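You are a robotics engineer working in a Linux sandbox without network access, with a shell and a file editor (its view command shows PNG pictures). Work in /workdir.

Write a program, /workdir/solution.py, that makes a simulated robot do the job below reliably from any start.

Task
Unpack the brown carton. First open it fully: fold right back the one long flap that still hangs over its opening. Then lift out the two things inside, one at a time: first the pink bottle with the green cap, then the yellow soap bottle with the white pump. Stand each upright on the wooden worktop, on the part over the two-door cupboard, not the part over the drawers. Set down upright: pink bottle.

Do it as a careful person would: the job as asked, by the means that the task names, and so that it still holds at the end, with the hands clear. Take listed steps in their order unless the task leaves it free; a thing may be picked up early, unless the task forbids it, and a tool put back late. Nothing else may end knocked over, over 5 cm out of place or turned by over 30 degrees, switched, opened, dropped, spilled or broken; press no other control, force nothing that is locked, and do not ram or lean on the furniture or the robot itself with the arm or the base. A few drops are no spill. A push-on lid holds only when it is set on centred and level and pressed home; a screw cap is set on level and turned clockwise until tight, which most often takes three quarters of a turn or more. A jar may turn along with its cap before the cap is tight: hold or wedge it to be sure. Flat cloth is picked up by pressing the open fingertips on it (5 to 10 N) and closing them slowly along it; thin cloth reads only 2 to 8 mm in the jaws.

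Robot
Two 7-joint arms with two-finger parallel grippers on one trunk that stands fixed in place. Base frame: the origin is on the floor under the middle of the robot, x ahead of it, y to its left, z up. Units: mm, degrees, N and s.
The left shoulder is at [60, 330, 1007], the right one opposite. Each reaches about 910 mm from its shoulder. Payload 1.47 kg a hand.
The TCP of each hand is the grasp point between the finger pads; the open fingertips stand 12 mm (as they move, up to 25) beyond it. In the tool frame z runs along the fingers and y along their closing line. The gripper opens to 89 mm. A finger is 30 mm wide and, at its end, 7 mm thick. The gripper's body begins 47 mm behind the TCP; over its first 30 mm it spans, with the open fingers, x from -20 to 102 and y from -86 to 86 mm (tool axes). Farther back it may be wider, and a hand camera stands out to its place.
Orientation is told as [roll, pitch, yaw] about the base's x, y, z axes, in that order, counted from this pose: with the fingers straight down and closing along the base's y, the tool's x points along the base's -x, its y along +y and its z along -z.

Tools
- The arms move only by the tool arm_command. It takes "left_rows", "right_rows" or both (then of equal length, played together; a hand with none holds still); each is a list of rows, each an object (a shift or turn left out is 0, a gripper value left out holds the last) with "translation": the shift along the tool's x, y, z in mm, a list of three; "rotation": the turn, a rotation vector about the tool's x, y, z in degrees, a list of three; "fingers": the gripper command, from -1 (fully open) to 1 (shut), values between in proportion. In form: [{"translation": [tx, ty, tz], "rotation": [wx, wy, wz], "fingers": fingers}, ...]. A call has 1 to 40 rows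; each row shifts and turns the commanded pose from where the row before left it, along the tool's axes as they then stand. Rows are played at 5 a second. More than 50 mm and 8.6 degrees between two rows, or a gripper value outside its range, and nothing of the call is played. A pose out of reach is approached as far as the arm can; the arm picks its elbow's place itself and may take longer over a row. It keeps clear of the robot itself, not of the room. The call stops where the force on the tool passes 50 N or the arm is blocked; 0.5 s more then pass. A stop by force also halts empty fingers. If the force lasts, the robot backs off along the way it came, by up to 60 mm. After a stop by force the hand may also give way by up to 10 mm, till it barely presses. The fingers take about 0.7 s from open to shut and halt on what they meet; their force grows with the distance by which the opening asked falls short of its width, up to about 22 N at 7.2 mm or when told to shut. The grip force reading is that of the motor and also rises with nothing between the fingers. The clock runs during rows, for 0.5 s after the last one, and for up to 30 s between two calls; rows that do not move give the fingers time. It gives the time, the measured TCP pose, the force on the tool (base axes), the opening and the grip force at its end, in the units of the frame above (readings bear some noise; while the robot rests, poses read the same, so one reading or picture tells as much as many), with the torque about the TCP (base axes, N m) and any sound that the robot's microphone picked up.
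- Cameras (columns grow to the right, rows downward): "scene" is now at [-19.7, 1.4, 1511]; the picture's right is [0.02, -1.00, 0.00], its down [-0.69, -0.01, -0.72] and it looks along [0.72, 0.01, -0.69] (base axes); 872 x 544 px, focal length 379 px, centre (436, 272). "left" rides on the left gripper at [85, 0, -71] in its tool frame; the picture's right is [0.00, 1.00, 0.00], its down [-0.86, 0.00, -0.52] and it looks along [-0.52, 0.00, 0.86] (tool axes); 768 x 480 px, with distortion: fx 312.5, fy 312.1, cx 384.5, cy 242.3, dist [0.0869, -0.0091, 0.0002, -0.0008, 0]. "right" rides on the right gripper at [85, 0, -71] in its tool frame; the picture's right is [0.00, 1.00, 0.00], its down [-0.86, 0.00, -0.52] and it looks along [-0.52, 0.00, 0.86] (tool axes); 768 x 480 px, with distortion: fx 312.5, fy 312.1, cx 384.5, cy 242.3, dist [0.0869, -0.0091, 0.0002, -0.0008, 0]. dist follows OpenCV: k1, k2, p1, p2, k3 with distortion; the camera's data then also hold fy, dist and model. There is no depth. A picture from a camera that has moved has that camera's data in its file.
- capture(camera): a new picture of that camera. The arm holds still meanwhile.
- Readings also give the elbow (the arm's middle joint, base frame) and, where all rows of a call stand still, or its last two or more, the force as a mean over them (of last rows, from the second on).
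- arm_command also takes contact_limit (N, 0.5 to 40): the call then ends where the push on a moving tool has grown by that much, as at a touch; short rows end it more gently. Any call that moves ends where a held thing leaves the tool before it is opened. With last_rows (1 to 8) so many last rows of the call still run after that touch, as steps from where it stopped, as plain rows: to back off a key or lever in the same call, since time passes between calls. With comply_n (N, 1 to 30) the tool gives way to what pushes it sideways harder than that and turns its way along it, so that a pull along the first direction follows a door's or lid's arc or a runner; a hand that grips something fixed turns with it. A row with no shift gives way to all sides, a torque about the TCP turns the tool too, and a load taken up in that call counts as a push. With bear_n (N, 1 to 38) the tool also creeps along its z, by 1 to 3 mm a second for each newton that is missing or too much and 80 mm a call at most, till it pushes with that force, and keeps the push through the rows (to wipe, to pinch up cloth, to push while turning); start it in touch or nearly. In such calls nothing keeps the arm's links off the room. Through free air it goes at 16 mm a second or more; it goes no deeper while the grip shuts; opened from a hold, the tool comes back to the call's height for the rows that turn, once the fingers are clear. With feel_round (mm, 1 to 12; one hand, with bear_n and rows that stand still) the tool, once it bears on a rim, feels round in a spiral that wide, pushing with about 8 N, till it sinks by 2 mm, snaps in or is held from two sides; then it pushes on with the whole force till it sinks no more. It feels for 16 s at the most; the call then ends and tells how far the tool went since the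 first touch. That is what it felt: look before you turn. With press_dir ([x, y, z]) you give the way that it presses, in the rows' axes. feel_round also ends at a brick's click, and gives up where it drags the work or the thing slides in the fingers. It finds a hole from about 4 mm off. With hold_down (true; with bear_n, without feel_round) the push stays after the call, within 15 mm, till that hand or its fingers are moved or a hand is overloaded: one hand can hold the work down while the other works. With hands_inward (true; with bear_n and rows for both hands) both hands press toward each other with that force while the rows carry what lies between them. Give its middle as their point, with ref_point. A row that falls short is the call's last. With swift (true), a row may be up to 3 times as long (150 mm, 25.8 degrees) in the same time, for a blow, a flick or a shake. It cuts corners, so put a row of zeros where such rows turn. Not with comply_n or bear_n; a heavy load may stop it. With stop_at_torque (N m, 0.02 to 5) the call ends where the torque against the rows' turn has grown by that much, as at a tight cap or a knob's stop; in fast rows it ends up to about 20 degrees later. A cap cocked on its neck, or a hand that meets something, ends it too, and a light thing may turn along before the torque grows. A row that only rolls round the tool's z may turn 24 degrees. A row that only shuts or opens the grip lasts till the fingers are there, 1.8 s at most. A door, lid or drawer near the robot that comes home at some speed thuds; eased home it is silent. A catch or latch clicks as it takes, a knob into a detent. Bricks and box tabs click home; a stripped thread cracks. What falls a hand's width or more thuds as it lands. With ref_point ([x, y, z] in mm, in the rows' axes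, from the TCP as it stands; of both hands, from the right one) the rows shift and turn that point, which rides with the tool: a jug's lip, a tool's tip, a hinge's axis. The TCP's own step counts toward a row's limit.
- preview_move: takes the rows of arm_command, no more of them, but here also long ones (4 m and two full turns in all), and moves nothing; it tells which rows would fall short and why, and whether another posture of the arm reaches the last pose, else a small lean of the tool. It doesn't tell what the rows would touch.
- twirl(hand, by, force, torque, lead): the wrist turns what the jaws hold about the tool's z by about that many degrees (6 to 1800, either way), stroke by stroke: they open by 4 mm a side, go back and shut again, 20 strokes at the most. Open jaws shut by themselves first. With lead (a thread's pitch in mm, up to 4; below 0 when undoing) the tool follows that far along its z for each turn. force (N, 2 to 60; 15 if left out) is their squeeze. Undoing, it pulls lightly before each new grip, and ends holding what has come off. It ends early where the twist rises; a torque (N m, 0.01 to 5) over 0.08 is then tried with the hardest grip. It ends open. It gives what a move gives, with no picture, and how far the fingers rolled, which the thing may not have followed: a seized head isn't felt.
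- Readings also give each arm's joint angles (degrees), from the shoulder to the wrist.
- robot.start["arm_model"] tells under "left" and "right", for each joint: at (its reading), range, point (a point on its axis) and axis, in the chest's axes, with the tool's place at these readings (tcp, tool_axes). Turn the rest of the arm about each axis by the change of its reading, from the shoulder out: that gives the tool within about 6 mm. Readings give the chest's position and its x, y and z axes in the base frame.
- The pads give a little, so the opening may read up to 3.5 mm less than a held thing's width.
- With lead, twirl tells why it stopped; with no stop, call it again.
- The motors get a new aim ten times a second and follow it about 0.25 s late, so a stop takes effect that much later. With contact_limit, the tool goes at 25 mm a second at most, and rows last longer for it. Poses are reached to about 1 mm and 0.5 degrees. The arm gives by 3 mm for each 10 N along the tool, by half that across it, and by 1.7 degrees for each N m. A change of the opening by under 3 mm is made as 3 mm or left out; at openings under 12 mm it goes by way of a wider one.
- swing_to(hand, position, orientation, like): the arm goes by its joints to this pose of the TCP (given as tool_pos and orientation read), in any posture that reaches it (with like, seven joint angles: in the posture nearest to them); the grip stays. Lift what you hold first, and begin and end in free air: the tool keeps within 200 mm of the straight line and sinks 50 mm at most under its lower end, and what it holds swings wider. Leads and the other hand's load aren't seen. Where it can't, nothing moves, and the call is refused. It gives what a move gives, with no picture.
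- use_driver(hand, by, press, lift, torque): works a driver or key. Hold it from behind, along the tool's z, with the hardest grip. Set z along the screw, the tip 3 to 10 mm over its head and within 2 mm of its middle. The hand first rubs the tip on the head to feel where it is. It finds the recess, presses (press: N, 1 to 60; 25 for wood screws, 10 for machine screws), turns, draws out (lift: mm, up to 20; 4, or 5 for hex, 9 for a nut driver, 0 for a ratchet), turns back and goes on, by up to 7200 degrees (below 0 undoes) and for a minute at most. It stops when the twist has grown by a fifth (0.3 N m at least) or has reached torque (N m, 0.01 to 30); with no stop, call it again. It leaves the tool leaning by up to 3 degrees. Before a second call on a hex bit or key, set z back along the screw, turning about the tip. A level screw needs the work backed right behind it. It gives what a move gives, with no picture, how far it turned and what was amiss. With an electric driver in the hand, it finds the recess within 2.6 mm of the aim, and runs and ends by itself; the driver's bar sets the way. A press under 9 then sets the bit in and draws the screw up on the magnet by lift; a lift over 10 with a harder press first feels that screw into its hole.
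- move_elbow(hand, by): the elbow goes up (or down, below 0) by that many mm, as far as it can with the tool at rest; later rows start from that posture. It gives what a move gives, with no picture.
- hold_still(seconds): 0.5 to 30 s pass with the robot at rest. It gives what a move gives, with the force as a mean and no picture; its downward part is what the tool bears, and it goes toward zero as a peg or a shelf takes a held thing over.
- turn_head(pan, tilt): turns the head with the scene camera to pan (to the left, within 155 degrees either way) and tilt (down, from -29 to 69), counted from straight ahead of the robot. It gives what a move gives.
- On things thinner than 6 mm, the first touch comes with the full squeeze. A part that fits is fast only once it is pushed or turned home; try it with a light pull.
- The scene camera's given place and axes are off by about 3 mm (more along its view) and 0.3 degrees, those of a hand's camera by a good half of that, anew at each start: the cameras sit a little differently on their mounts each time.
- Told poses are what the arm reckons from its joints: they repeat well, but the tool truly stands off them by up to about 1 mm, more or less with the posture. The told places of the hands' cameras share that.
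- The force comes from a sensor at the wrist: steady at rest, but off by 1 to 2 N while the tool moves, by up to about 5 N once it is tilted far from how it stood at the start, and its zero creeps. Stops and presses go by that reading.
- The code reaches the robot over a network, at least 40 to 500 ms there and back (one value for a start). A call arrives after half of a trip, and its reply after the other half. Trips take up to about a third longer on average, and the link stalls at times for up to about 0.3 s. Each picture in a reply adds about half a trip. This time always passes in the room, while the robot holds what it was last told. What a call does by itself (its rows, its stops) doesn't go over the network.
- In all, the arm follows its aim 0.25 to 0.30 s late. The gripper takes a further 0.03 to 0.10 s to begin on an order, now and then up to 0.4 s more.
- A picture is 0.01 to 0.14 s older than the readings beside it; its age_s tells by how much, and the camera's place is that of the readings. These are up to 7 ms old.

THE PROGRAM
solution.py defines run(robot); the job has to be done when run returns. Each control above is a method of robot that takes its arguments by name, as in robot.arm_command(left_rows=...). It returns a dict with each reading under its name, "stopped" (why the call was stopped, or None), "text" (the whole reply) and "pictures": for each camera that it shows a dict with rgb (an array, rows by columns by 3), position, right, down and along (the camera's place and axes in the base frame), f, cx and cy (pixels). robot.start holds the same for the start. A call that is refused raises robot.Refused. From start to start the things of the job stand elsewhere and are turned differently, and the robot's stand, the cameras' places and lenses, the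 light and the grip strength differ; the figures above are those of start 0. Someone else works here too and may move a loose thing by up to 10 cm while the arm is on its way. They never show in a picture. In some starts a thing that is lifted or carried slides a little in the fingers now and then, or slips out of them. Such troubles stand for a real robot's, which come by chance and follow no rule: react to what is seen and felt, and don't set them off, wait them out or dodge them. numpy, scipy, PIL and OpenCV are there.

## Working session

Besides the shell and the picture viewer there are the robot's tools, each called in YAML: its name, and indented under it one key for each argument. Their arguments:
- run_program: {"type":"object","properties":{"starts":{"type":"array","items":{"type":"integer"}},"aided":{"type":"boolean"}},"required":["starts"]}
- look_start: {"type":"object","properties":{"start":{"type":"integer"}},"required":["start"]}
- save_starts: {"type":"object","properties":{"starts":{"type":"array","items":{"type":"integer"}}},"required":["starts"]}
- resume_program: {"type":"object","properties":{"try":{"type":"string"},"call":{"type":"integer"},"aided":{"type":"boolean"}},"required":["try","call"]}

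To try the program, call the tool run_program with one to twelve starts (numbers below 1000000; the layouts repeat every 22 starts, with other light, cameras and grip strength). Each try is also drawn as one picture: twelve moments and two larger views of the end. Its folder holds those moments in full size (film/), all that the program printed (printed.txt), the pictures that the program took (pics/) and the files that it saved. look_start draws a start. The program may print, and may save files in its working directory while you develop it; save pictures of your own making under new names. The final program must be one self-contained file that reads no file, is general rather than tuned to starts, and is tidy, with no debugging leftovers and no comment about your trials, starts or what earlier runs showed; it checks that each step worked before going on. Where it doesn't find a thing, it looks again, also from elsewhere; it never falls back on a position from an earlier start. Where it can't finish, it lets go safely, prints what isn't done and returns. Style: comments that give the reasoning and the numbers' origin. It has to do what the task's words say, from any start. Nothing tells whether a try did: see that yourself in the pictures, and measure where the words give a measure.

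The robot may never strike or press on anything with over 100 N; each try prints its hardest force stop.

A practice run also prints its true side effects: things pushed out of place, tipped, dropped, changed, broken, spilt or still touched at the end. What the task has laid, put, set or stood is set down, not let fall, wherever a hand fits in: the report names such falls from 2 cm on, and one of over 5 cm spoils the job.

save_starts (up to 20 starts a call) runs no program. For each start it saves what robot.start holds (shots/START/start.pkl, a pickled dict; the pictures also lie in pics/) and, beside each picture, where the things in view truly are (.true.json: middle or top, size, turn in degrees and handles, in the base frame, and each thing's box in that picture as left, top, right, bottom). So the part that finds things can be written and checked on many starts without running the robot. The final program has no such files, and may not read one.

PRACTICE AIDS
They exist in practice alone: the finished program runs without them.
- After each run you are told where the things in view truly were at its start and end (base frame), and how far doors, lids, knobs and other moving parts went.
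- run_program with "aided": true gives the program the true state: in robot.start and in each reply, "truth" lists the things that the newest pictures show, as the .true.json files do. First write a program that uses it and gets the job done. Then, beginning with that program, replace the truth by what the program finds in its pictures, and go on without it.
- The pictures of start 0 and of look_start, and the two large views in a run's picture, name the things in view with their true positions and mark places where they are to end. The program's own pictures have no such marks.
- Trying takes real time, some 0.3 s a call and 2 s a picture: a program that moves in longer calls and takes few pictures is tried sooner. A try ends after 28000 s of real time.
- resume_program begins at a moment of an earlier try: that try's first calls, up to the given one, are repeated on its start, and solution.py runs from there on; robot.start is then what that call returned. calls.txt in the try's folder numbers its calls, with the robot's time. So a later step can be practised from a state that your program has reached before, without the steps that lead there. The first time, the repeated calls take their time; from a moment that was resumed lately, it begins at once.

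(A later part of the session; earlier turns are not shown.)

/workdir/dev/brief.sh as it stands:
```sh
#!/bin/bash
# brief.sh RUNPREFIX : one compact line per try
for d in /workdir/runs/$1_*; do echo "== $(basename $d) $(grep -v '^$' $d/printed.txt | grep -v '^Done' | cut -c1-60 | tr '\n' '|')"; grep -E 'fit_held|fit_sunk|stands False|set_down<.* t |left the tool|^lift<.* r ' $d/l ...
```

run_program:
  starts: [120,121,122,123,124,125,126,127,128,129,130,131]

```text
start 120: the program ran to its end; ended at 101 s after 58 calls; force stops 0; side effects: none; picture: runs/017_start120/film.png
truly, at the start (base frame, mm): right outer carton flap middle [650.0, -50.0, 1076.0], turned to 35.0 degrees (shut 0.0, open 170.0); conditioner bottle middle [604.0, 0.0, 972.0], turned 0.0 degrees; hand soap bottle middle [604.0, -100.0, 945.0], turned 0.0 degrees; left outer carton flap middle [490.0, -50.0, 1060.0], turned to 170.0 degrees (shut 0.0, open 170.0); rear inner carton flap middle [604.0, 101.0, 1056.0], turned to 170.0 degrees (shut 0.0, open 170.0); conditioner bottle flip lid middle [604.0, 0.0, 1075.0], turned to -0.0 degrees (shut 0.0, open 150.0); front inner carton flap middle [604.0, -201.0, 1056.0], turned to 170.0 degrees (shut 0.0, open 170.0); soap pump middle [598.0, -104.0, 1033.0], slid to -0.0 (shut 0.0, open 13.0)
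truly, at the end (base frame, mm): right outer carton flap middle [718.0, -50.0, 1060.0], turned to 170.0 degrees (shut 0.0, open 170.0); conditioner bottle middle [743.0, 241.0, 967.0], turned 18.0 degrees; hand soap bottle middle [572.0, -328.0, 940.0], turned -30.0 degrees; soap pump middle [566.0, -329.0, 1028.0], slid to -0.0 (shut 0.0, open 13.0); front inner carton flap middle [604.0, -201.0, 1056.0], turned to 170.0 degrees (shut 0.0, open 170.0); left outer carton flap middle [490.0, -50.0, 1060.0], turned to 170.0 degrees (shut 0.0, open 170.0); rear inner carton flap middle [604.0, 101.0, 1056.0], turned to 170.0 degrees (shut 0.0, open 170.0)
truly, parts that move: right outer carton flap turns from 0 (shut) to 170 (open) degrees: 35 at the start, 35 to 170 on the way, 170 at the end; left outer carton flap turns from 0 (shut) to 170 (open) degrees: 170 at the start, 170 to 170 on the way, 170 at the end; rear inner carton flap turns from 0 (shut) to 170 (open) degrees: 170 at the start, 170 to 170 on the way, 170 at the end; conditioner bottle flip lid turns from 0 (shut) to 150 (open) degrees: -0 at the start, -0 to 0.1 on the way, -0 at the end; front inner carton flap turns from 0 (shut) to 170 (open) degrees: 170 at the start, 170 to 170 on the way, 170 at the end; soap pump slides from 0 (shut) to 13 (open) mm: -0 at the start, -0 to -0 on the way, -0 at the end; spray bottle trigger turns from 0 (shut) to 20 (open) degrees: -0 at the start, -0 to -0 on the way, -0 at the end; ink pad lid turns from 0 (shut) to 180 (open) degrees: 180 at the start, 180 to 180 on the way, 180 at the end
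Done: the carton is open and both bottles stand on the worktop over the cupboard.

start 121: the program ran to its end; ended at 132 s after 76 calls; force stops 0; side effects: none; picture: runs/017_start121/film.png
truly, at the start (base frame, mm): right outer carton flap middle [648.0, -100.0, 1076.0], turned to 35.0 degrees (shut 0.0, open 170.0); conditioner bottle middle [602.0, -50.0, 972.0], turned 0.0 degrees; hand soap bottle middle [602.0, -150.0, 945.0], turned 0.0 degrees; rear inner carton flap middle [602.0, 51.0, 1056.0], turned to 170.0 degrees (shut 0.0, open 170.0); left outer carton flap middle [488.0, -100.0, 1060.0], turned to 170.0 degrees (shut 0.0, open 170.0); conditioner bottle flip lid middle [602.0, -50.0, 1075.0], turned to -0.0 degrees (shut 0.0, open 150.0); soap pump middle [596.0, -154.0, 1033.0], slid to -0.0 (shut 0.0, open 13.0); front inner carton flap middle [602.0, -251.0, 1056.0], turned to 170.0 degrees (shut 0.0, open 170.0); printed carton middle [602.0, -100.0, 961.0], turned 0.0 degrees
truly, at the end (base frame, mm): right outer carton flap middle [716.0, -100.0, 1060.0], turned to 170.0 degrees (shut 0.0, open 170.0); conditioner bottle middle [743.0, 176.0, 967.0], turned 11.0 degrees; hand soap bottle middle [579.0, -370.0, 940.0], turned -30.0 degrees; soap pump middle [572.0, -370.0, 1028.0], slid to -0.0 (shut 0.0, open 13.0); front inner carton flap middle [602.0, -251.0, 1056.0], turned to 170.0 degrees (shut 0.0, open 170.0); left outer carton flap middle [488.0, -100.0, 1060.0], turned to 170.0 degrees (shut 0.0, open 170.0)
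truly, parts that move: right outer carton flap turns from 0 (shut) to 170 (open) degrees: 35 at the start, 35 to 170 on the way, 170 at the end; rear inner carton flap turns from 0 (shut) to 170 (open) degrees: 170 at the start, 170 to 170 on the way, 170 at the end; left outer carton flap turns from 0 (shut) to 170 (open) degrees: 170 at the start, 170 to 170 on the way, 170 at the end; conditioner bottle flip lid turns from 0 (shut) to 150 (open) degrees: -0 at the start, -0 to 0.1 on the way, -0 at the end; soap pump slides from 0 (shut) to 13 (open) mm: -0 at the start, -0 to -0 on the way, -0 at the end; front inner carton flap turns from 0 (shut) to 170 (open) degrees: 170 at the start, 170 to 170 on the way, 170 at the end; spray bottle trigger turns from 0 (shut) to 20 (open) degrees: -0 at the start, -0 to -0 on the way, -0 at the end; ink pad lid turns from 0 (shut) to 180 (open) degrees: 180 at the start, 180 to 180 on the way, 180 at the end
The soap bottle slipped out of the fingers; taking it again.
The soap bottle slipped out of the fingers; taking it again.
Done: the carton is open and both bottles stand on the worktop over the cupboard.

start 122: the program ran to its end; ended at 98 s after 58 calls; force stops 0; side effects: none; picture: runs/017_start122/film.png
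truly, at the start (base frame, mm): right outer carton flap middle [776.0, -81.0, 1076.0], turned to 35.0 degrees (shut 0.0, open 170.0); conditioner bottle middle [730.0, -31.0, 972.0], turned 0.0 degrees; supply cupboard worktop top [798.0, 50.0, 870.0], turned -90.0 degrees; hand soap bottle middle [730.0, -131.0, 945.0], turned 0.0 degrees; left outer carton flap middle [616.0, -81.0, 1060.0], turned to 170.0 degrees (shut 0.0, open 170.0); rear inner carton flap middle [730.0, 70.0, 1056.0], turned to 170.0 degrees (shut 0.0, open 170.0); soap pump middle [724.0, -135.0, 1033.0], slid to -0.0 (shut 0.0, open 13.0); front inner carton flap middle [730.0, -232.0, 1056.0], turned to 170.0 degrees (shut 0.0, open 170.0); conditioner bottle flip lid middle [730.0, -31.0, 1075.0], turned to -0.0 degrees (shut 0.0, open 150.0)
truly, at the end (base frame, mm): right outer carton flap middle [844.0, -81.0, 1060.0], turned to 170.0 degrees (shut 0.0, open 170.0); conditioner bottle middle [735.0, 172.0, 967.0], turned 12.0 degrees; supply cupboard worktop top [798.0, 50.0, 870.0], turned -90.0 degrees; hand soap bottle middle [602.0, -310.0, 940.0], turned -24.0 degrees; soap pump middle [595.0, -312.0, 1028.0], slid to -0.0 (shut 0.0, open 13.0)
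truly, parts that move: right outer carton flap turns from 0 (shut) to 170 (open) degrees: 35 at the start, 35 to 170 on the way, 170 at the end; left outer carton flap turns from 0 (shut) to 170 (open) degrees: 170 at the start, 170 to 170 on the way, 170 at the end; rear inner carton flap turns from 0 (shut) to 170 (open) degrees: 170 at the start, 170 to 170 on the way, 170 at the end; soap pump slides from 0 (shut) to 13 (open) mm: -0 at the start, -0 to -0 on the way, -0 at the end; front inner carton flap turns from 0 (shut) to 170 (open) degrees: 170 at the start, 170 to 170 on the way, 170 at the end; conditioner bottle flip lid turns from 0 (shut) to 150 (open) degrees: -0 at the start, -0 to -0 on the way, -0 at the end; spray bottle trigger turns from 0 (shut) to 20 (open) degrees: -0 at the start, -0 to -0 on the way, -0 at the end; ink pad lid turns from 0 (shut) to 180 (open) degrees: 180 at the start, 180 to 180 on the way, 180 at the end
Done: the carton is open and both bottles stand on the worktop over the cupboard.

start 123: the program ran to its end; ended at 106 s after 58 calls; force stops 0; side effects: none; picture: runs/017_start123/film.png
truly, at the start (base frame, mm): right outer carton flap middle [776.0, 20.0, 1076.0], turned to 35.0 degrees (shut 0.0, open 170.0); conditioner bottle middle [730.0, 70.0, 972.0], turned 0.0 degrees; hand soap bottle middle [730.0, -30.0, 945.0], turned 0.0 degrees; left outer carton flap middle [616.0, 20.0, 1060.0], turned to 170.0 degrees (shut 0.0, open 170.0); front inner carton flap middle [730.0, -131.0, 1056.0], turned to 170.0 degrees (shut 0.0, open 170.0); rear inner carton flap middle [730.0, 171.0, 1056.0], turned to 170.0 degrees (shut 0.0, open 170.0); conditioner bottle flip lid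 middle [730.0, 70.0, 1075.0], turned to -0.0 degrees (shut 0.0, open 150.0); soap pump middle [724.0, -34.0, 1033.0], slid to -0.0 (shut 0.0, open 13.0)
truly, at the end (base frame, mm): right outer carton flap middle [844.0, 20.0, 1060.0], turned to 170.0 degrees (shut 0.0, open 170.0); conditioner bottle middle [730.0, 269.0, 967.0], turned 22.0 degrees; hand soap bottle middle [692.0, -236.0, 940.0], turned -19.0 degrees; soap pump middle [685.0, -237.0, 1028.0], slid to -0.0 (shut 0.0, open 13.0)
truly, parts that move: right outer carton flap turns from 0 (shut) to 170 (open) degrees: 35 at the start, 35 to 170 on the way, 170 at the end; left outer carton flap turns from 0 (shut) to 170 (open) degrees: 170 at the start, 170 to 170 on the way, 170 at the end; front inner carton flap turns from 0 (shut) to 170 (open) degrees: 170 at the start, 170 to 170 on the way, 170 at the end; rear inner carton flap turns from 0 (shut) to 170 (open) degrees: 170 at the start, 170 to 170 on the way, 170 at the end; conditioner bottle flip lid turns from 0 (shut) to 150 (open) degrees: -0 at the start, -0 to -0 on the way, -0 at the end; soap pump slides from 0 (shut) to 13 (open) mm: -0 at the start, -0 to -0 on the way, -0 at the end; spray bottle trigger turns from 0 (shut) to 20 (open) degrees: -0 at the start, -0 to -0 on the way, -0 at the end; ink pad lid turns from 0 (shut) to 180 (open) degrees: 180 at the start, 180 to 180 on the way, 180 at the end
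Done: the carton is open and both bottles stand on the worktop over the cupboard.

start 124: the program ran to its end; ended at 117 s after 58 calls; force stops 0; side effects: none; picture: runs/017_start124/film.png
truly, at the start (base frame, mm): right outer carton flap middle [735.0, -50.0, 1076.0], turned to 35.0 degrees (shut 0.0, open 170.0); conditioner bottle middle [689.0, 0.0, 972.0], turned 0.0 degrees; hand soap bottle middle [689.0, -100.0, 945.0], turned 0.0 degrees; left outer carton flap middle [575.0, -50.0, 1060.0], turned to 170.0 degrees (shut 0.0, open 170.0); rear inner carton flap middle [689.0, 101.0, 1056.0], turned to 170.0 degrees (shut 0.0, open 170.0); conditioner bottle flip lid middle [689.0, 0.0, 1075.0], turned to -0.0 degrees (shut 0.0, open 150.0); front inner carton flap middle [689.0, -201.0, 1056.0], turned to 170.0 degrees (shut 0.0, open 170.0); soap pump middle [683.0, -104.0, 1033.0], slid to -0.0 (shut 0.0, open 13.0)
truly, at the end (base frame, mm): right outer carton flap middle [803.0, -50.0, 1060.0], turned to 170.0 degrees (shut 0.0, open 170.0); conditioner bottle middle [791.0, 197.0, 967.0], turned 12.0 degrees; hand soap bottle middle [649.0, -318.0, 940.0], turned -27.0 degrees; soap pump middle [643.0, -319.0, 1028.0], slid to -0.0 (shut 0.0, open 13.0)
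truly, parts that move: right outer carton flap turns from 0 (shut) to 170 (open) degrees: 35 at the start, 35 to 170 on the way, 170 at the end; left outer carton flap turns from 0 (shut) to 170 (open) degrees: 170 at the start, 170 to 170 on the way, 170 at the end; rear inner carton flap turns from 0 (shut) to 170 (open) degrees: 170 at the start, 170 to 170 on the way, 170 at the end; conditioner bottle flip lid turns from 0 (shut) to 150 (open) degrees: -0 at the start, -0 to -0 on the way, -0 at the end; front inner carton flap turns from 0 (shut) to 170 (open) degrees: 170 at the start, 170 to 170 on the way, 170 at the end; soap pump slides from 0 (shut) to 13 (open) mm: -0 at the start, -0 to -0 on the way, -0 at the end; spray bottle trigger turns from 0 (shut) to 20 (open) degrees: -0 at the start, -0 to -0 on the way, -0 at the end; ink pad lid turns from 0 (shut) to 180 (open) degrees: 180 at the start, 180 to 180 on the way, 180 at the end
Done: the carton is open and both bottles stand on the worktop over the cupboard.

start 125: the program ran to its end; ended at 110 s after 58 calls; force stops 0; side effects: none; picture: runs/017_start125/film.png
truly, at the start (base frame, mm): right outer carton flap middle [654.0, -50.0, 1076.0], turned to 35.0 degrees (shut 0.0, open 170.0); conditioner bottle middle [608.0, 0.0, 972.0], turned 0.0 degrees; hand soap bottle middle [608.0, -100.0, 945.0], turned 0.0 degrees; left outer carton flap middle [494.0, -50.0, 1060.0], turned to 170.0 degrees (shut 0.0, open 170.0); rear inner carton flap middle [608.0, 101.0, 1056.0], turned to 170.0 degrees (shut 0.0, open 170.0); front inner carton flap middle [608.0, -201.0, 1056.0], turned to 170.0 degrees (shut 0.0, open 170.0); conditioner bottle flip lid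 middle [608.0, 0.0, 1075.0], turned to -0.0 degrees (shut 0.0, open 150.0); soap pump middle [602.0, -104.0, 1033.0], slid to -0.0 (shut 0.0, open 13.0); printed carton middle [608.0, -50.0, 961.0], turned 0.0 degrees
truly, at the end (base frame, mm): right outer carton flap middle [722.0, -50.0, 1060.0], turned to 170.0 degrees (shut 0.0, open 170.0); conditioner bottle middle [743.0, 231.0, 967.0], turned 18.0 degrees; hand soap bottle middle [580.0, -316.0, 940.0], turned -29.0 degrees; soap pump middle [574.0, -317.0, 1028.0], slid to -0.0 (shut 0.0, open 13.0); front inner carton flap middle [608.0, -201.0, 1056.0], turned to 170.0 degrees (shut 0.0, open 170.0); left outer carton flap middle [494.0, -50.0, 1060.0], turned to 170.0 degrees (shut 0.0, open 170.0)
truly, parts that move: right outer carton flap turns from 0 (shut) to 170 (open) degrees: 35 at the start, 35 to 170 on the way, 170 at the end; left outer carton flap turns from 0 (shut) to 170 (open) degrees: 170 at the start, 170 to 170 on the way, 170 at the end; rear inner carton flap turns from 0 (shut) to 170 (open) degrees: 170 at the start, 170 to 170 on the way, 170 at the end; front inner carton flap turns from 0 (shut) to 170 (open) degrees: 170 at the start, 170 to 170 on the way, 170 at the end; conditioner bottle flip lid turns from 0 (shut) to 150 (open) degrees: -0 at the start, -0 to 0.1 on the way, -0 at the end; soap pump slides from 0 (shut) to 13 (open) mm: -0 at the start, -0 to -0 on the way, -0 at the end; spray bottle trigger turns from 0 (shut) to 20 (open) degrees: -0 at the start, -0 to -0 on the way, -0 at the end; ink pad lid turns from 0 (shut) to 180 (open) degrees: 180 at the start, 180 to 180 on the way, 180 at the end
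Done: the carton is open and both bottles stand on the worktop over the cupboard.

start 126: the program ran to its end; ended at 105 s after 58 calls; force stops 0; side effects: none; picture: runs/017_start126/film.png
truly, at the start (base frame, mm): right outer carton flap middle [678.0, 0.0, 1076.0], turned to 35.0 degrees (shut 0.0, open 170.0); conditioner bottle middle [632.0, 50.0, 972.0], turned 0.0 degrees; hand soap bottle middle [632.0, -50.0, 945.0], turned 0.0 degrees; left outer carton flap middle [518.0, 0.0, 1060.0], turned to 170.0 degrees (shut 0.0, open 170.0); rear inner carton flap middle [632.0, 151.0, 1056.0], turned to 170.0 degrees (shut 0.0, open 170.0); front inner carton flap middle [632.0, -151.0, 1056.0], turned to 170.0 degrees (shut 0.0, open 170.0); conditioner bottle flip lid middle [632.0, 50.0, 1075.0], turned to -0.0 degrees (shut 0.0, open 150.0); soap pump middle [626.0, -54.0, 1033.0], slid to -0.0 (shut 0.0, open 13.0); printed carton middle [632.0, 0.0, 961.0], turned 0.0 degrees
truly, at the end (base frame, mm): right outer carton flap middle [746.0, 0.0, 1060.0], turned to 170.0 degrees (shut 0.0, open 170.0); conditioner bottle middle [737.0, 261.0, 967.0], turned 21.0 degrees; hand soap bottle middle [597.0, -270.0, 940.0], turned -24.0 degrees; soap pump middle [590.0, -271.0, 1028.0], slid to -0.0 (shut 0.0, open 13.0); rear inner carton flap middle [632.0, 151.0, 1056.0], turned to 170.0 degrees (shut 0.0, open 170.0); front inner carton flap middle [632.0, -151.0, 1056.0], turned to 170.0 degrees (shut 0.0, open 170.0)
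truly, parts that move: right outer carton flap turns from 0 (shut) to 170 (open) degrees: 35 at the start, 35 to 170 on the way, 170 at the end; left outer carton flap turns from 0 (shut) to 170 (open) degrees: 170 at the start, 170 to 170 on the way, 170 at the end; rear inner carton flap turns from 0 (shut) to 170 (open) degrees: 170 at the start, 170 to 170 on the way, 170 at the end; front inner carton flap turns from 0 (shut) to 170 (open) degrees: 170 at the start, 170 to 170 on the way, 170 at the end; conditioner bottle flip lid turns from 0 (shut) to 150 (open) degrees: -0 at the start, -0 to 0.2 on the way, -0 at the end; soap pump slides from 0 (shut) to 13 (open) mm: -0 at the start, -0 to -0 on the way, -0 at the end; spray bottle trigger turns from 0 (shut) to 20 (open) degrees: -0 at the start, -0 to -0 on the way, -0 at the end; ink pad lid turns from 0 (shut) to 180 (open) degrees: 180 at the start, 180 to 180 on the way, 180 at the end
Done: the carton is open and both bottles stand on the worktop over the cupboard.

start 127: the program ran to its end; ended at 96 s after 58 calls; force stops 0; side effects: none; picture: runs/017_start127/film.png
truly, at the start (base frame, mm): right outer carton flap middle [743.0, -100.0, 1076.0], turned to 35.0 degrees (shut 0.0, open 170.0); conditioner bottle middle [697.0, -50.0, 972.0], turned 0.0 degrees; hand soap bottle middle [697.0, -150.0, 945.0], turned 0.0 degrees; left outer carton flap middle [583.0, -100.0, 1060.0], turned to 170.0 degrees (shut 0.0, open 170.0); rear inner carton flap middle [697.0, 51.0, 1056.0], turned to 170.0 degrees (shut 0.0, open 170.0); conditioner bottle flip lid middle [697.0, -50.0, 1075.0], turned to -0.0 degrees (shut 0.0, open 150.0)
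truly, at the end (base frame, mm): right outer carton flap middle [811.0, -100.0, 1060.0], turned to 170.0 degrees (shut 0.0, open 170.0); conditioner bottle middle [737.0, 153.0, 967.0], turned 8.0 degrees; hand soap bottle middle [609.0, -346.0, 940.0], turned -29.0 degrees; soap pump middle [602.0, -347.0, 1028.0], slid to -0.0 (shut 0.0, open 13.0); left outer carton flap middle [583.0, -100.0, 1060.0], turned to 170.0 degrees (shut 0.0, open 170.0); front inner carton flap middle [697.0, -251.0, 1056.0], turned to 170.0 degrees (shut 0.0, open 170.0)
truly, parts that move: right outer carton flap turns from 0 (shut) to 170 (open) degrees: 35 at the start, 35 to 170 on the way, 170 at the end; left outer carton flap turns from 0 (shut) to 170 (open) degrees: 170 at the start, 170 to 170 on the way, 170 at the end; rear inner carton flap turns from 0 (shut) to 170 (open) degrees: 170 at the start, 170 to 170 on the way, 170 at the end; conditioner bottle flip lid turns from 0 (shut) to 150 (open) degrees: -0 at the start, -0 to 0.1 on the way, -0 at the end; front inner carton flap turns from 0 (shut) to 170 (open) degrees: 170 at the start, 170 to 170 on the way, 170 at the end; soap pump slides from 0 (shut) to 13 (open) mm: -0 at the start, -0 to -0 on the way, -0 at the end; spray bottle trigger turns from 0 (shut) to 20 (open) degrees: -0 at the start, -0 to -0 on the way, -0 at the end; ink pad lid turns from 0 (shut) to 180 (open) degrees: 180 at the start, 180 to 180 on the way, 180 at the end
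Done: the carton is open and both bottles stand on the worktop over the cupboard.

start 128: the program ran to its end; ended at 117 s after 58 calls; force stops 0; side effects: none; picture: runs/017_start128/film.png
truly, at the start (base frame, mm): right outer carton flap middle [776.0, -101.0, 1076.0], turned to 35.0 degrees (shut 0.0, open 170.0); conditioner bottle middle [730.0, -51.0, 972.0], turned 0.0 degrees; supply cupboard worktop top [798.0, 50.0, 870.0], turned -90.0 degrees; hand soap bottle middle [730.0, -151.0, 945.0], turned 0.0 degrees; left outer carton flap middle [616.0, -101.0, 1060.0], turned to 170.0 degrees (shut 0.0, open 170.0); rear inner carton flap middle [730.0, 50.0, 1056.0], turned to 170.0 degrees (shut 0.0, open 170.0); conditioner bottle flip lid middle [730.0, -51.0, 1075.0], turned to -0.0 degrees (shut 0.0, open 150.0)
truly, at the end (base frame, mm): right outer carton flap middle [844.0, -101.0, 1060.0], turned to 170.0 degrees (shut 0.0, open 170.0); conditioner bottle middle [731.0, 144.0, 967.0], turned 10.0 degrees; supply cupboard worktop top [798.0, 50.0, 870.0], turned -90.0 degrees; hand soap bottle middle [589.0, -315.0, 940.0], turned -28.0 degrees; soap pump middle [582.0, -316.0, 1028.0], slid to -0.0 (shut 0.0, open 13.0)
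truly, parts that move: right outer carton flap turns from 0 (shut) to 170 (open) degrees: 35 at the start, 35 to 170 on the way, 170 at the end; left outer carton flap turns from 0 (shut) to 170 (open) degrees: 170 at the start, 170 to 170 on the way, 170 at the end; rear inner carton flap turns from 0 (shut) to 170 (open) degrees: 170 at the start, 170 to 170 on the way, 170 at the end; conditioner bottle flip lid turns from 0 (shut) to 150 (open) degrees: -0 at the start, -0 to -0 on the way, -0 at the end; soap pump slides from 0 (shut) to 13 (open) mm: -0 at the start, -0 to -0 on the way, -0 at the end; front inner carton flap turns from 0 (shut) to 170 (open) degrees: 170 at the start, 170 to 170 on the way, 170 at the end; spray bottle trigger turns from 0 (shut) to 20 (open) degrees: -0 at the start, -0 to -0 on the way, -0 at the end; ink pad lid turns from 0 (shut) to 180 (open) degrees: 180 at the start, 180 to 180 on the way, 180 at the end
Done: the carton is open and both bottles stand on the worktop over the cupboard.

start 129: the program ran to its end; ended at 98 s after 66 calls; force stops 0; side effects: hand soap tipped; picture: runs/017_start129/film.png
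truly, at the start (base frame, mm): right outer carton flap middle [676.0, -50.0, 1076.0], turned to 35.0 degrees (shut 0.0, open 170.0); conditioner bottle middle [630.0, 0.0, 972.0], turned 0.0 degrees; hand soap bottle middle [630.0, -100.0, 945.0], turned 0.0 degrees; left outer carton flap middle [516.0, -50.0, 1060.0], turned to 170.0 degrees (shut 0.0, open 170.0); rear inner carton flap middle [630.0, 101.0, 1056.0], turned to 170.0 degrees (shut 0.0, open 170.0); front inner carton flap middle [630.0, -201.0, 1056.0], turned to 170.0 degrees (shut 0.0, open 170.0); soap pump middle [624.0, -104.0, 1033.0], slid to -0.0 (shut 0.0, open 13.0); conditioner bottle flip lid middle [630.0, 0.0, 1075.0], turned to -0.0 degrees (shut 0.0, open 150.0); printed carton middle [630.0, -50.0, 961.0], turned 0.0 degrees
truly, at the end (base frame, mm): right outer carton flap middle [744.0, -50.0, 1060.0], turned to 170.0 degrees (shut 0.0, open 170.0); conditioner bottle middle [733.0, 208.0, 968.0], turned 12.0 degrees; hand soap bottle middle [664.0, -235.0, 902.0], turned -52.0 degrees; front inner carton flap middle [630.0, -201.0, 1056.0], turned to 170.0 degrees (shut 0.0, open 170.0); left outer carton flap middle [516.0, -50.0, 1060.0], turned to 170.0 degrees (shut 0.0, open 170.0)
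truly, parts that move: right outer carton flap turns from 0 (shut) to 170 (open) degrees: 35 at the start, 35 to 170 on the way, 170 at the end; left outer carton flap turns from 0 (shut) to 170 (open) degrees: 170 at the start, 170 to 170 on the way, 170 at the end; rear inner carton flap turns from 0 (shut) to 170 (open) degrees: 170 at the start, 170 to 170 on the way, 170 at the end; front inner carton flap turns from 0 (shut) to 170 (open) degrees: 170 at the start, 170 to 170 on the way, 170 at the end; soap pump slides from 0 (shut) to 13 (open) mm: -0 at the start, -0 to -0 on the way, -0 at the end; conditioner bottle flip lid turns from 0 (shut) to 150 (open) degrees: -0 at the start, -0 to 0.2 on the way, -0 at the end; spray bottle trigger turns from 0 (shut) to 20 (open) degrees: -0 at the start, -0 to -0 on the way, -0 at the end; ink pad lid turns from 0 (shut) to 180 (open) degrees: 180 at the start, 180 to 180 on the way, 180 at the end
The soap bottle isn't held well; standing it back for a new hold.
Stopped, as the soap bottle fell out of the fingers. Not done: stand the soap bottle on the worktop.

start 130: the program ran to its end; ended at 120 s after 58 calls; force stops 0; side effects: none; picture: runs/017_start130/film.png
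truly, at the start (base frame, mm): right outer carton flap middle [712.0, -50.0, 1076.0], turned to 35.0 degrees (shut 0.0, open 170.0); conditioner bottle middle [666.0, 0.0, 972.0], turned 0.0 degrees; hand soap bottle middle [666.0, -100.0, 945.0], turned 0.0 degrees; left outer carton flap middle [552.0, -50.0, 1060.0], turned to 170.0 degrees (shut 0.0, open 170.0); rear inner carton flap middle [666.0, 101.0, 1056.0], turned to 170.0 degrees (shut 0.0, open 170.0); front inner carton flap middle [666.0, -201.0, 1056.0], turned to 170.0 degrees (shut 0.0, open 170.0); conditioner bottle flip lid middle [666.0, 0.0, 1075.0], turned to -0.0 degrees (shut 0.0, open 150.0); soap pump middle [660.0, -104.0, 1033.0], slid to -0.0 (shut 0.0, open 13.0); printed carton middle [666.0, -50.0, 961.0], turned 0.0 degrees
truly, at the end (base frame, mm): right outer carton flap middle [780.0, -50.0, 1060.0], turned to 170.0 degrees (shut 0.0, open 170.0); conditioner bottle middle [733.0, 191.0, 967.0], turned 23.0 degrees; hand soap bottle middle [601.0, -305.0, 940.0], turned -23.0 degrees; soap pump middle [595.0, -307.0, 1028.0], slid to -0.0 (shut 0.0, open 13.0); front inner carton flap middle [666.0, -201.0, 1056.0], turned to 170.0 degrees (shut 0.0, open 170.0)
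truly, parts that move: right outer carton flap turns from 0 (shut) to 170 (open) degrees: 35 at the start, 35 to 170 on the way, 170 at the end; left outer carton flap turns from 0 (shut) to 170 (open) degrees: 170 at the start, 170 to 170 on the way, 170 at the end; rear inner carton flap turns from 0 (shut) to 170 (open) degrees: 170 at the start, 170 to 170 on the way, 170 at the end; front inner carton flap turns from 0 (shut) to 170 (open) degrees: 170 at the start, 170 to 170 on the way, 170 at the end; conditioner bottle flip lid turns from 0 (shut) to 150 (open) degrees: -0 at the start, -0 to 0.1 on the way, -0 at the end; soap pump slides from 0 (shut) to 13 (open) mm: -0 at the start, -0 to -0 on the way, -0 at the end; spray bottle trigger turns from 0 (shut) to 20 (open) degrees: -0 at the start, -0 to -0 on the way, -0 at the end; ink pad lid turns from 0 (shut) to 180 (open) degrees: 180 at the start, 180 to 180 on the way, 180 at the end
Done: the carton is open and both bottles stand on the worktop over the cupboard.

start 131: the program ran to its end; ended at 109 s after 58 calls; force stops 0; side effects: none; picture: runs/017_start131/film.png
truly, at the start (base frame, mm): right outer carton flap middle [805.0, -50.0, 1076.0], turned to 35.0 degrees (shut 0.0, open 170.0); conditioner bottle middle [759.0, 0.0, 972.0], turned 0.0 degrees; hand soap bottle middle [759.0, -100.0, 945.0], turned 0.0 degrees; left outer carton flap middle [645.0, -50.0, 1060.0], turned to 170.0 degrees (shut 0.0, open 170.0)
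truly, at the end (base frame, mm): right outer carton flap middle [873.0, -50.0, 1060.0], turned to 170.0 degrees (shut 0.0, open 170.0); conditioner bottle middle [756.0, 196.0, 967.0], turned 16.0 degrees; hand soap bottle middle [628.0, -280.0, 940.0], turned -23.0 degrees; soap pump middle [621.0, -282.0, 1028.0], slid to -0.0 (shut 0.0, open 13.0)
truly, parts that move: right outer carton flap turns from 0 (shut) to 170 (open) degrees: 35 at the start, 35 to 170 on the way, 170 at the end; left outer carton flap turns from 0 (shut) to 170 (open) degrees: 170 at the start, 170 to 170 on the way, 170 at the end; conditioner bottle flip lid turns from 0 (shut) to 150 (open) degrees: -0 at the start, -0 to -0 on the way, -0 at the end; soap pump slides from 0 (shut) to 13 (open) mm: -0 at the start, -0 to -0 on the way, -0 at the end; front inner carton flap turns from 0 (shut) to 170 (open) degrees: 170 at the start, 170 to 170 on the way, 170 at the end; rear inner carton flap turns from 0 (shut) to 170 (open) degrees: 170 at the start, 170 to 170 on the way, 170 at the end; spray bottle trigger turns from 0 (shut) to 20 (open) degrees: -0 at the start, -0 to -0 on the way, -0 at the end; ink pad lid turns from 0 (shut) to 180 (open) degrees: 180 at the start, 180 to 180 on the way, 180 at the end
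Done: the carton is open and both bottles stand on the worktop over the cupboard.
```

```bash
cd /workdir && cp solution.py dev/solution_017.py && dev/brief.sh 017; grep -E 'lift<|carry|set_down|take<' runs/017_start129/log.txt | cut -c1-190 | tail -12
```

```text
== 017_start120 
s0.0 s0.0 s1.1  H[-4.46, -1.79, 0.84] DOWN z1069.7 op40.7 stopped o30 o30  H[0.88, -0.21, 0.8] DOWN z1018.2 op30.9 stopped 
== 017_start121 The soap bottle slipped out of the fingers; taking it again.|The soap bottle slipped out of the fingers; taking it again.|
s5.0 s5.7 s7.2  H[0.72, -0.86, 0.83] DOWN z1073.4 op40.3 stopped LOST:lift z1074 LOST:lift z1074 o30 o30  H[5.31, 1.37, 0.71] DOWN z1020.0 op30.4 stopped 
== 017_start122 
s3.2 s3.8 s4.9  H[2.53, -0.53, 0.82] DOWN z1072.5 op40.3 stopped o30 o30  H[-2.41, -1.1, 0.8] DOWN z1020.9 op30.4 stopped 
== 017_start123 
s3.5 s3.9 s-0.1  H[3.15, 0.75, 0.84] DOWN z1069.9 op40.9 stopped o30 o30  H[-0.04, 1.97, 0.84] DOWN z1018.8 op30.4 stopped 
== 017_start124 
s4.0 s5.0 s6.0  H[0.75, 0.38, 0.83] DOWN z1071.1 op40.8 stopped o30 o30  H[-1.41, 2.23, 0.8] DOWN z1019.7 op30.4 stopped 
== 017_start125 
s4.6 s5.9 s6.1  H[3.01, 2.23, 0.79] DOWN z1073.1 op40.9 stopped o30 o30  H[-0.17, 1.79, 0.78] DOWN z1019.7 op30.4 stopped 
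== 017_start126 
s-0.1 s0.3 s1.2  H[-0.87, -1.39, 0.83] DOWN z1071.6 op40.8 stopped o30 o30  H[-0.31, 0.62, 0.8] DOWN z1017.9 op30.8 stopped 
== 017_start127 
s2.9 s3.0 s5.3  H[1.24, -1.66, 0.82] DOWN z1074.1 op40.8 stopped o30 o30  H[-1.01, 1.79, 0.8] DOWN z1018.0 op30.8 stopped 
== 017_start128 
s0.9 s1.6 s1.6  H[-4.04, -3.15, 0.79] DOWN z1066.9 op40.5 stopped o30 o30  H[0.23, -0.91, 0.84] DOWN z1016.1 op30.8 stopped 
== 017_start129 The soap bottle isn't held well; standing it back for a new |Stopped, as the soap bottle fell out of the fingers. Not don|
s3.1 s3.9 s4.0  H[40.89, -2.25, 0.78] LOST:set_down z1111 o24  H[31.61, 20.17, 0.03] DOWN z1051.6 op24.9 stopped o30 o30 LOST:carry z1142 
== 017_start130 
s-4.7 s-4.1 s-3.4  H[1.68, -1.09, 0.8] DOWN z1067.2 op40.5 stopped o30 o30  H[0.22, 0.15, 0.78] DOWN z1015.2 op30.3 stopped 
== 017_start131 
s6.9 s8.2 s9.1  H[-0.44, -1.39, 0.82] DOWN z1072.7 op40.7 stopped o31 o31  H[0.42, -1.16, 0.81] DOWN z1017.4 op31.0 stopped 
lift<unpack l 5 t 46.8 [620.3, 5.6, 1292.5] [-0.3, 35.4, 127.7] F [0.4, -0.3, -2.8] op 40.5 q [ 28  23  -6  46  19  80 -27] 
carry<carry_to l 15 t 50.7 [729.2, 209.1, 1114.1] [0.1, 35.5, 142.6] F [0.8, 0.0, 0.8] op 40.5 q [ 15  18 -12  83  28  52 -45] 
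see_hold<set_down capture {'camera': 'scene'}
set_down<deliver l 14 t 51.3 [729.1, 209.4, 1111.4] [0.2, 35.3, 142.7] F [0.6, -0.4, -0.3] op 29.9 q [ 15  18 -12  83  28  52 -45] stopped in row 1 (left hand): the held thing left the tool;
take<unpack r 7 t 68.0 [631.6, -98.4, 1024.1] [-0.2, 12.1, -129.7] F [-0.2, -0.2, -0.2] op 42.5 q [ 22  19  -3  86   8  65 -33] 
lift<unpack r 4 t 70.7 [631.1, -98.7, 1072.6] [-0.2, 12.0, -129.8] F [0.2, -0.2, -4.5] op 24.9 q [ 22  20  -2  77   7  73 -32] 
see_hold<set_down capture {'camera': 'scene'}
set_down<put_back r 24 t 74.4 [630.7, -97.8, 1051.6] [0.1, 12.3, -129.6] F [-0.5, 0.1, -2.1] op 24.9 q [ 22  19  -2  82   7  69 -33] stopped in row 15 (right hand): the force on the tool cha
take<unpack r 6 t 84.2 [630.0, -98.1, 1024.1] [0.1, 12.1, -128.7] F [-0.3, 0.0, -0.5] op 42.0 q [ 20  19   0  86   7  65 -34] 
lift<unpack r 4 t 87.2 [630.6, -98.3, 1073.9] [-0.2, 11.9, -128.9] F [-0.4, 0.3, -3.4] op 30.4 q [ 20  20   0  77   6  73 -33] 
lift<unpack r 5 t 88.9 [611.5, -105.0, 1247.4] [3.8, 18.6, -127.9] F [-0.6, 0.1, -3.6] op 30.4 q [ 19  22   1  47   6  94 -30] 
carry<carry_to r 15 t 92.1 [596.0, -323.4, 1142.4] [0.3, 12.4, -158.3] F [0.1, -0.3, -0.2] op 0.0 q [  6   3  -7  88   5  78 -24] stopped in row 13 (right hand): the held thing left the tool
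```

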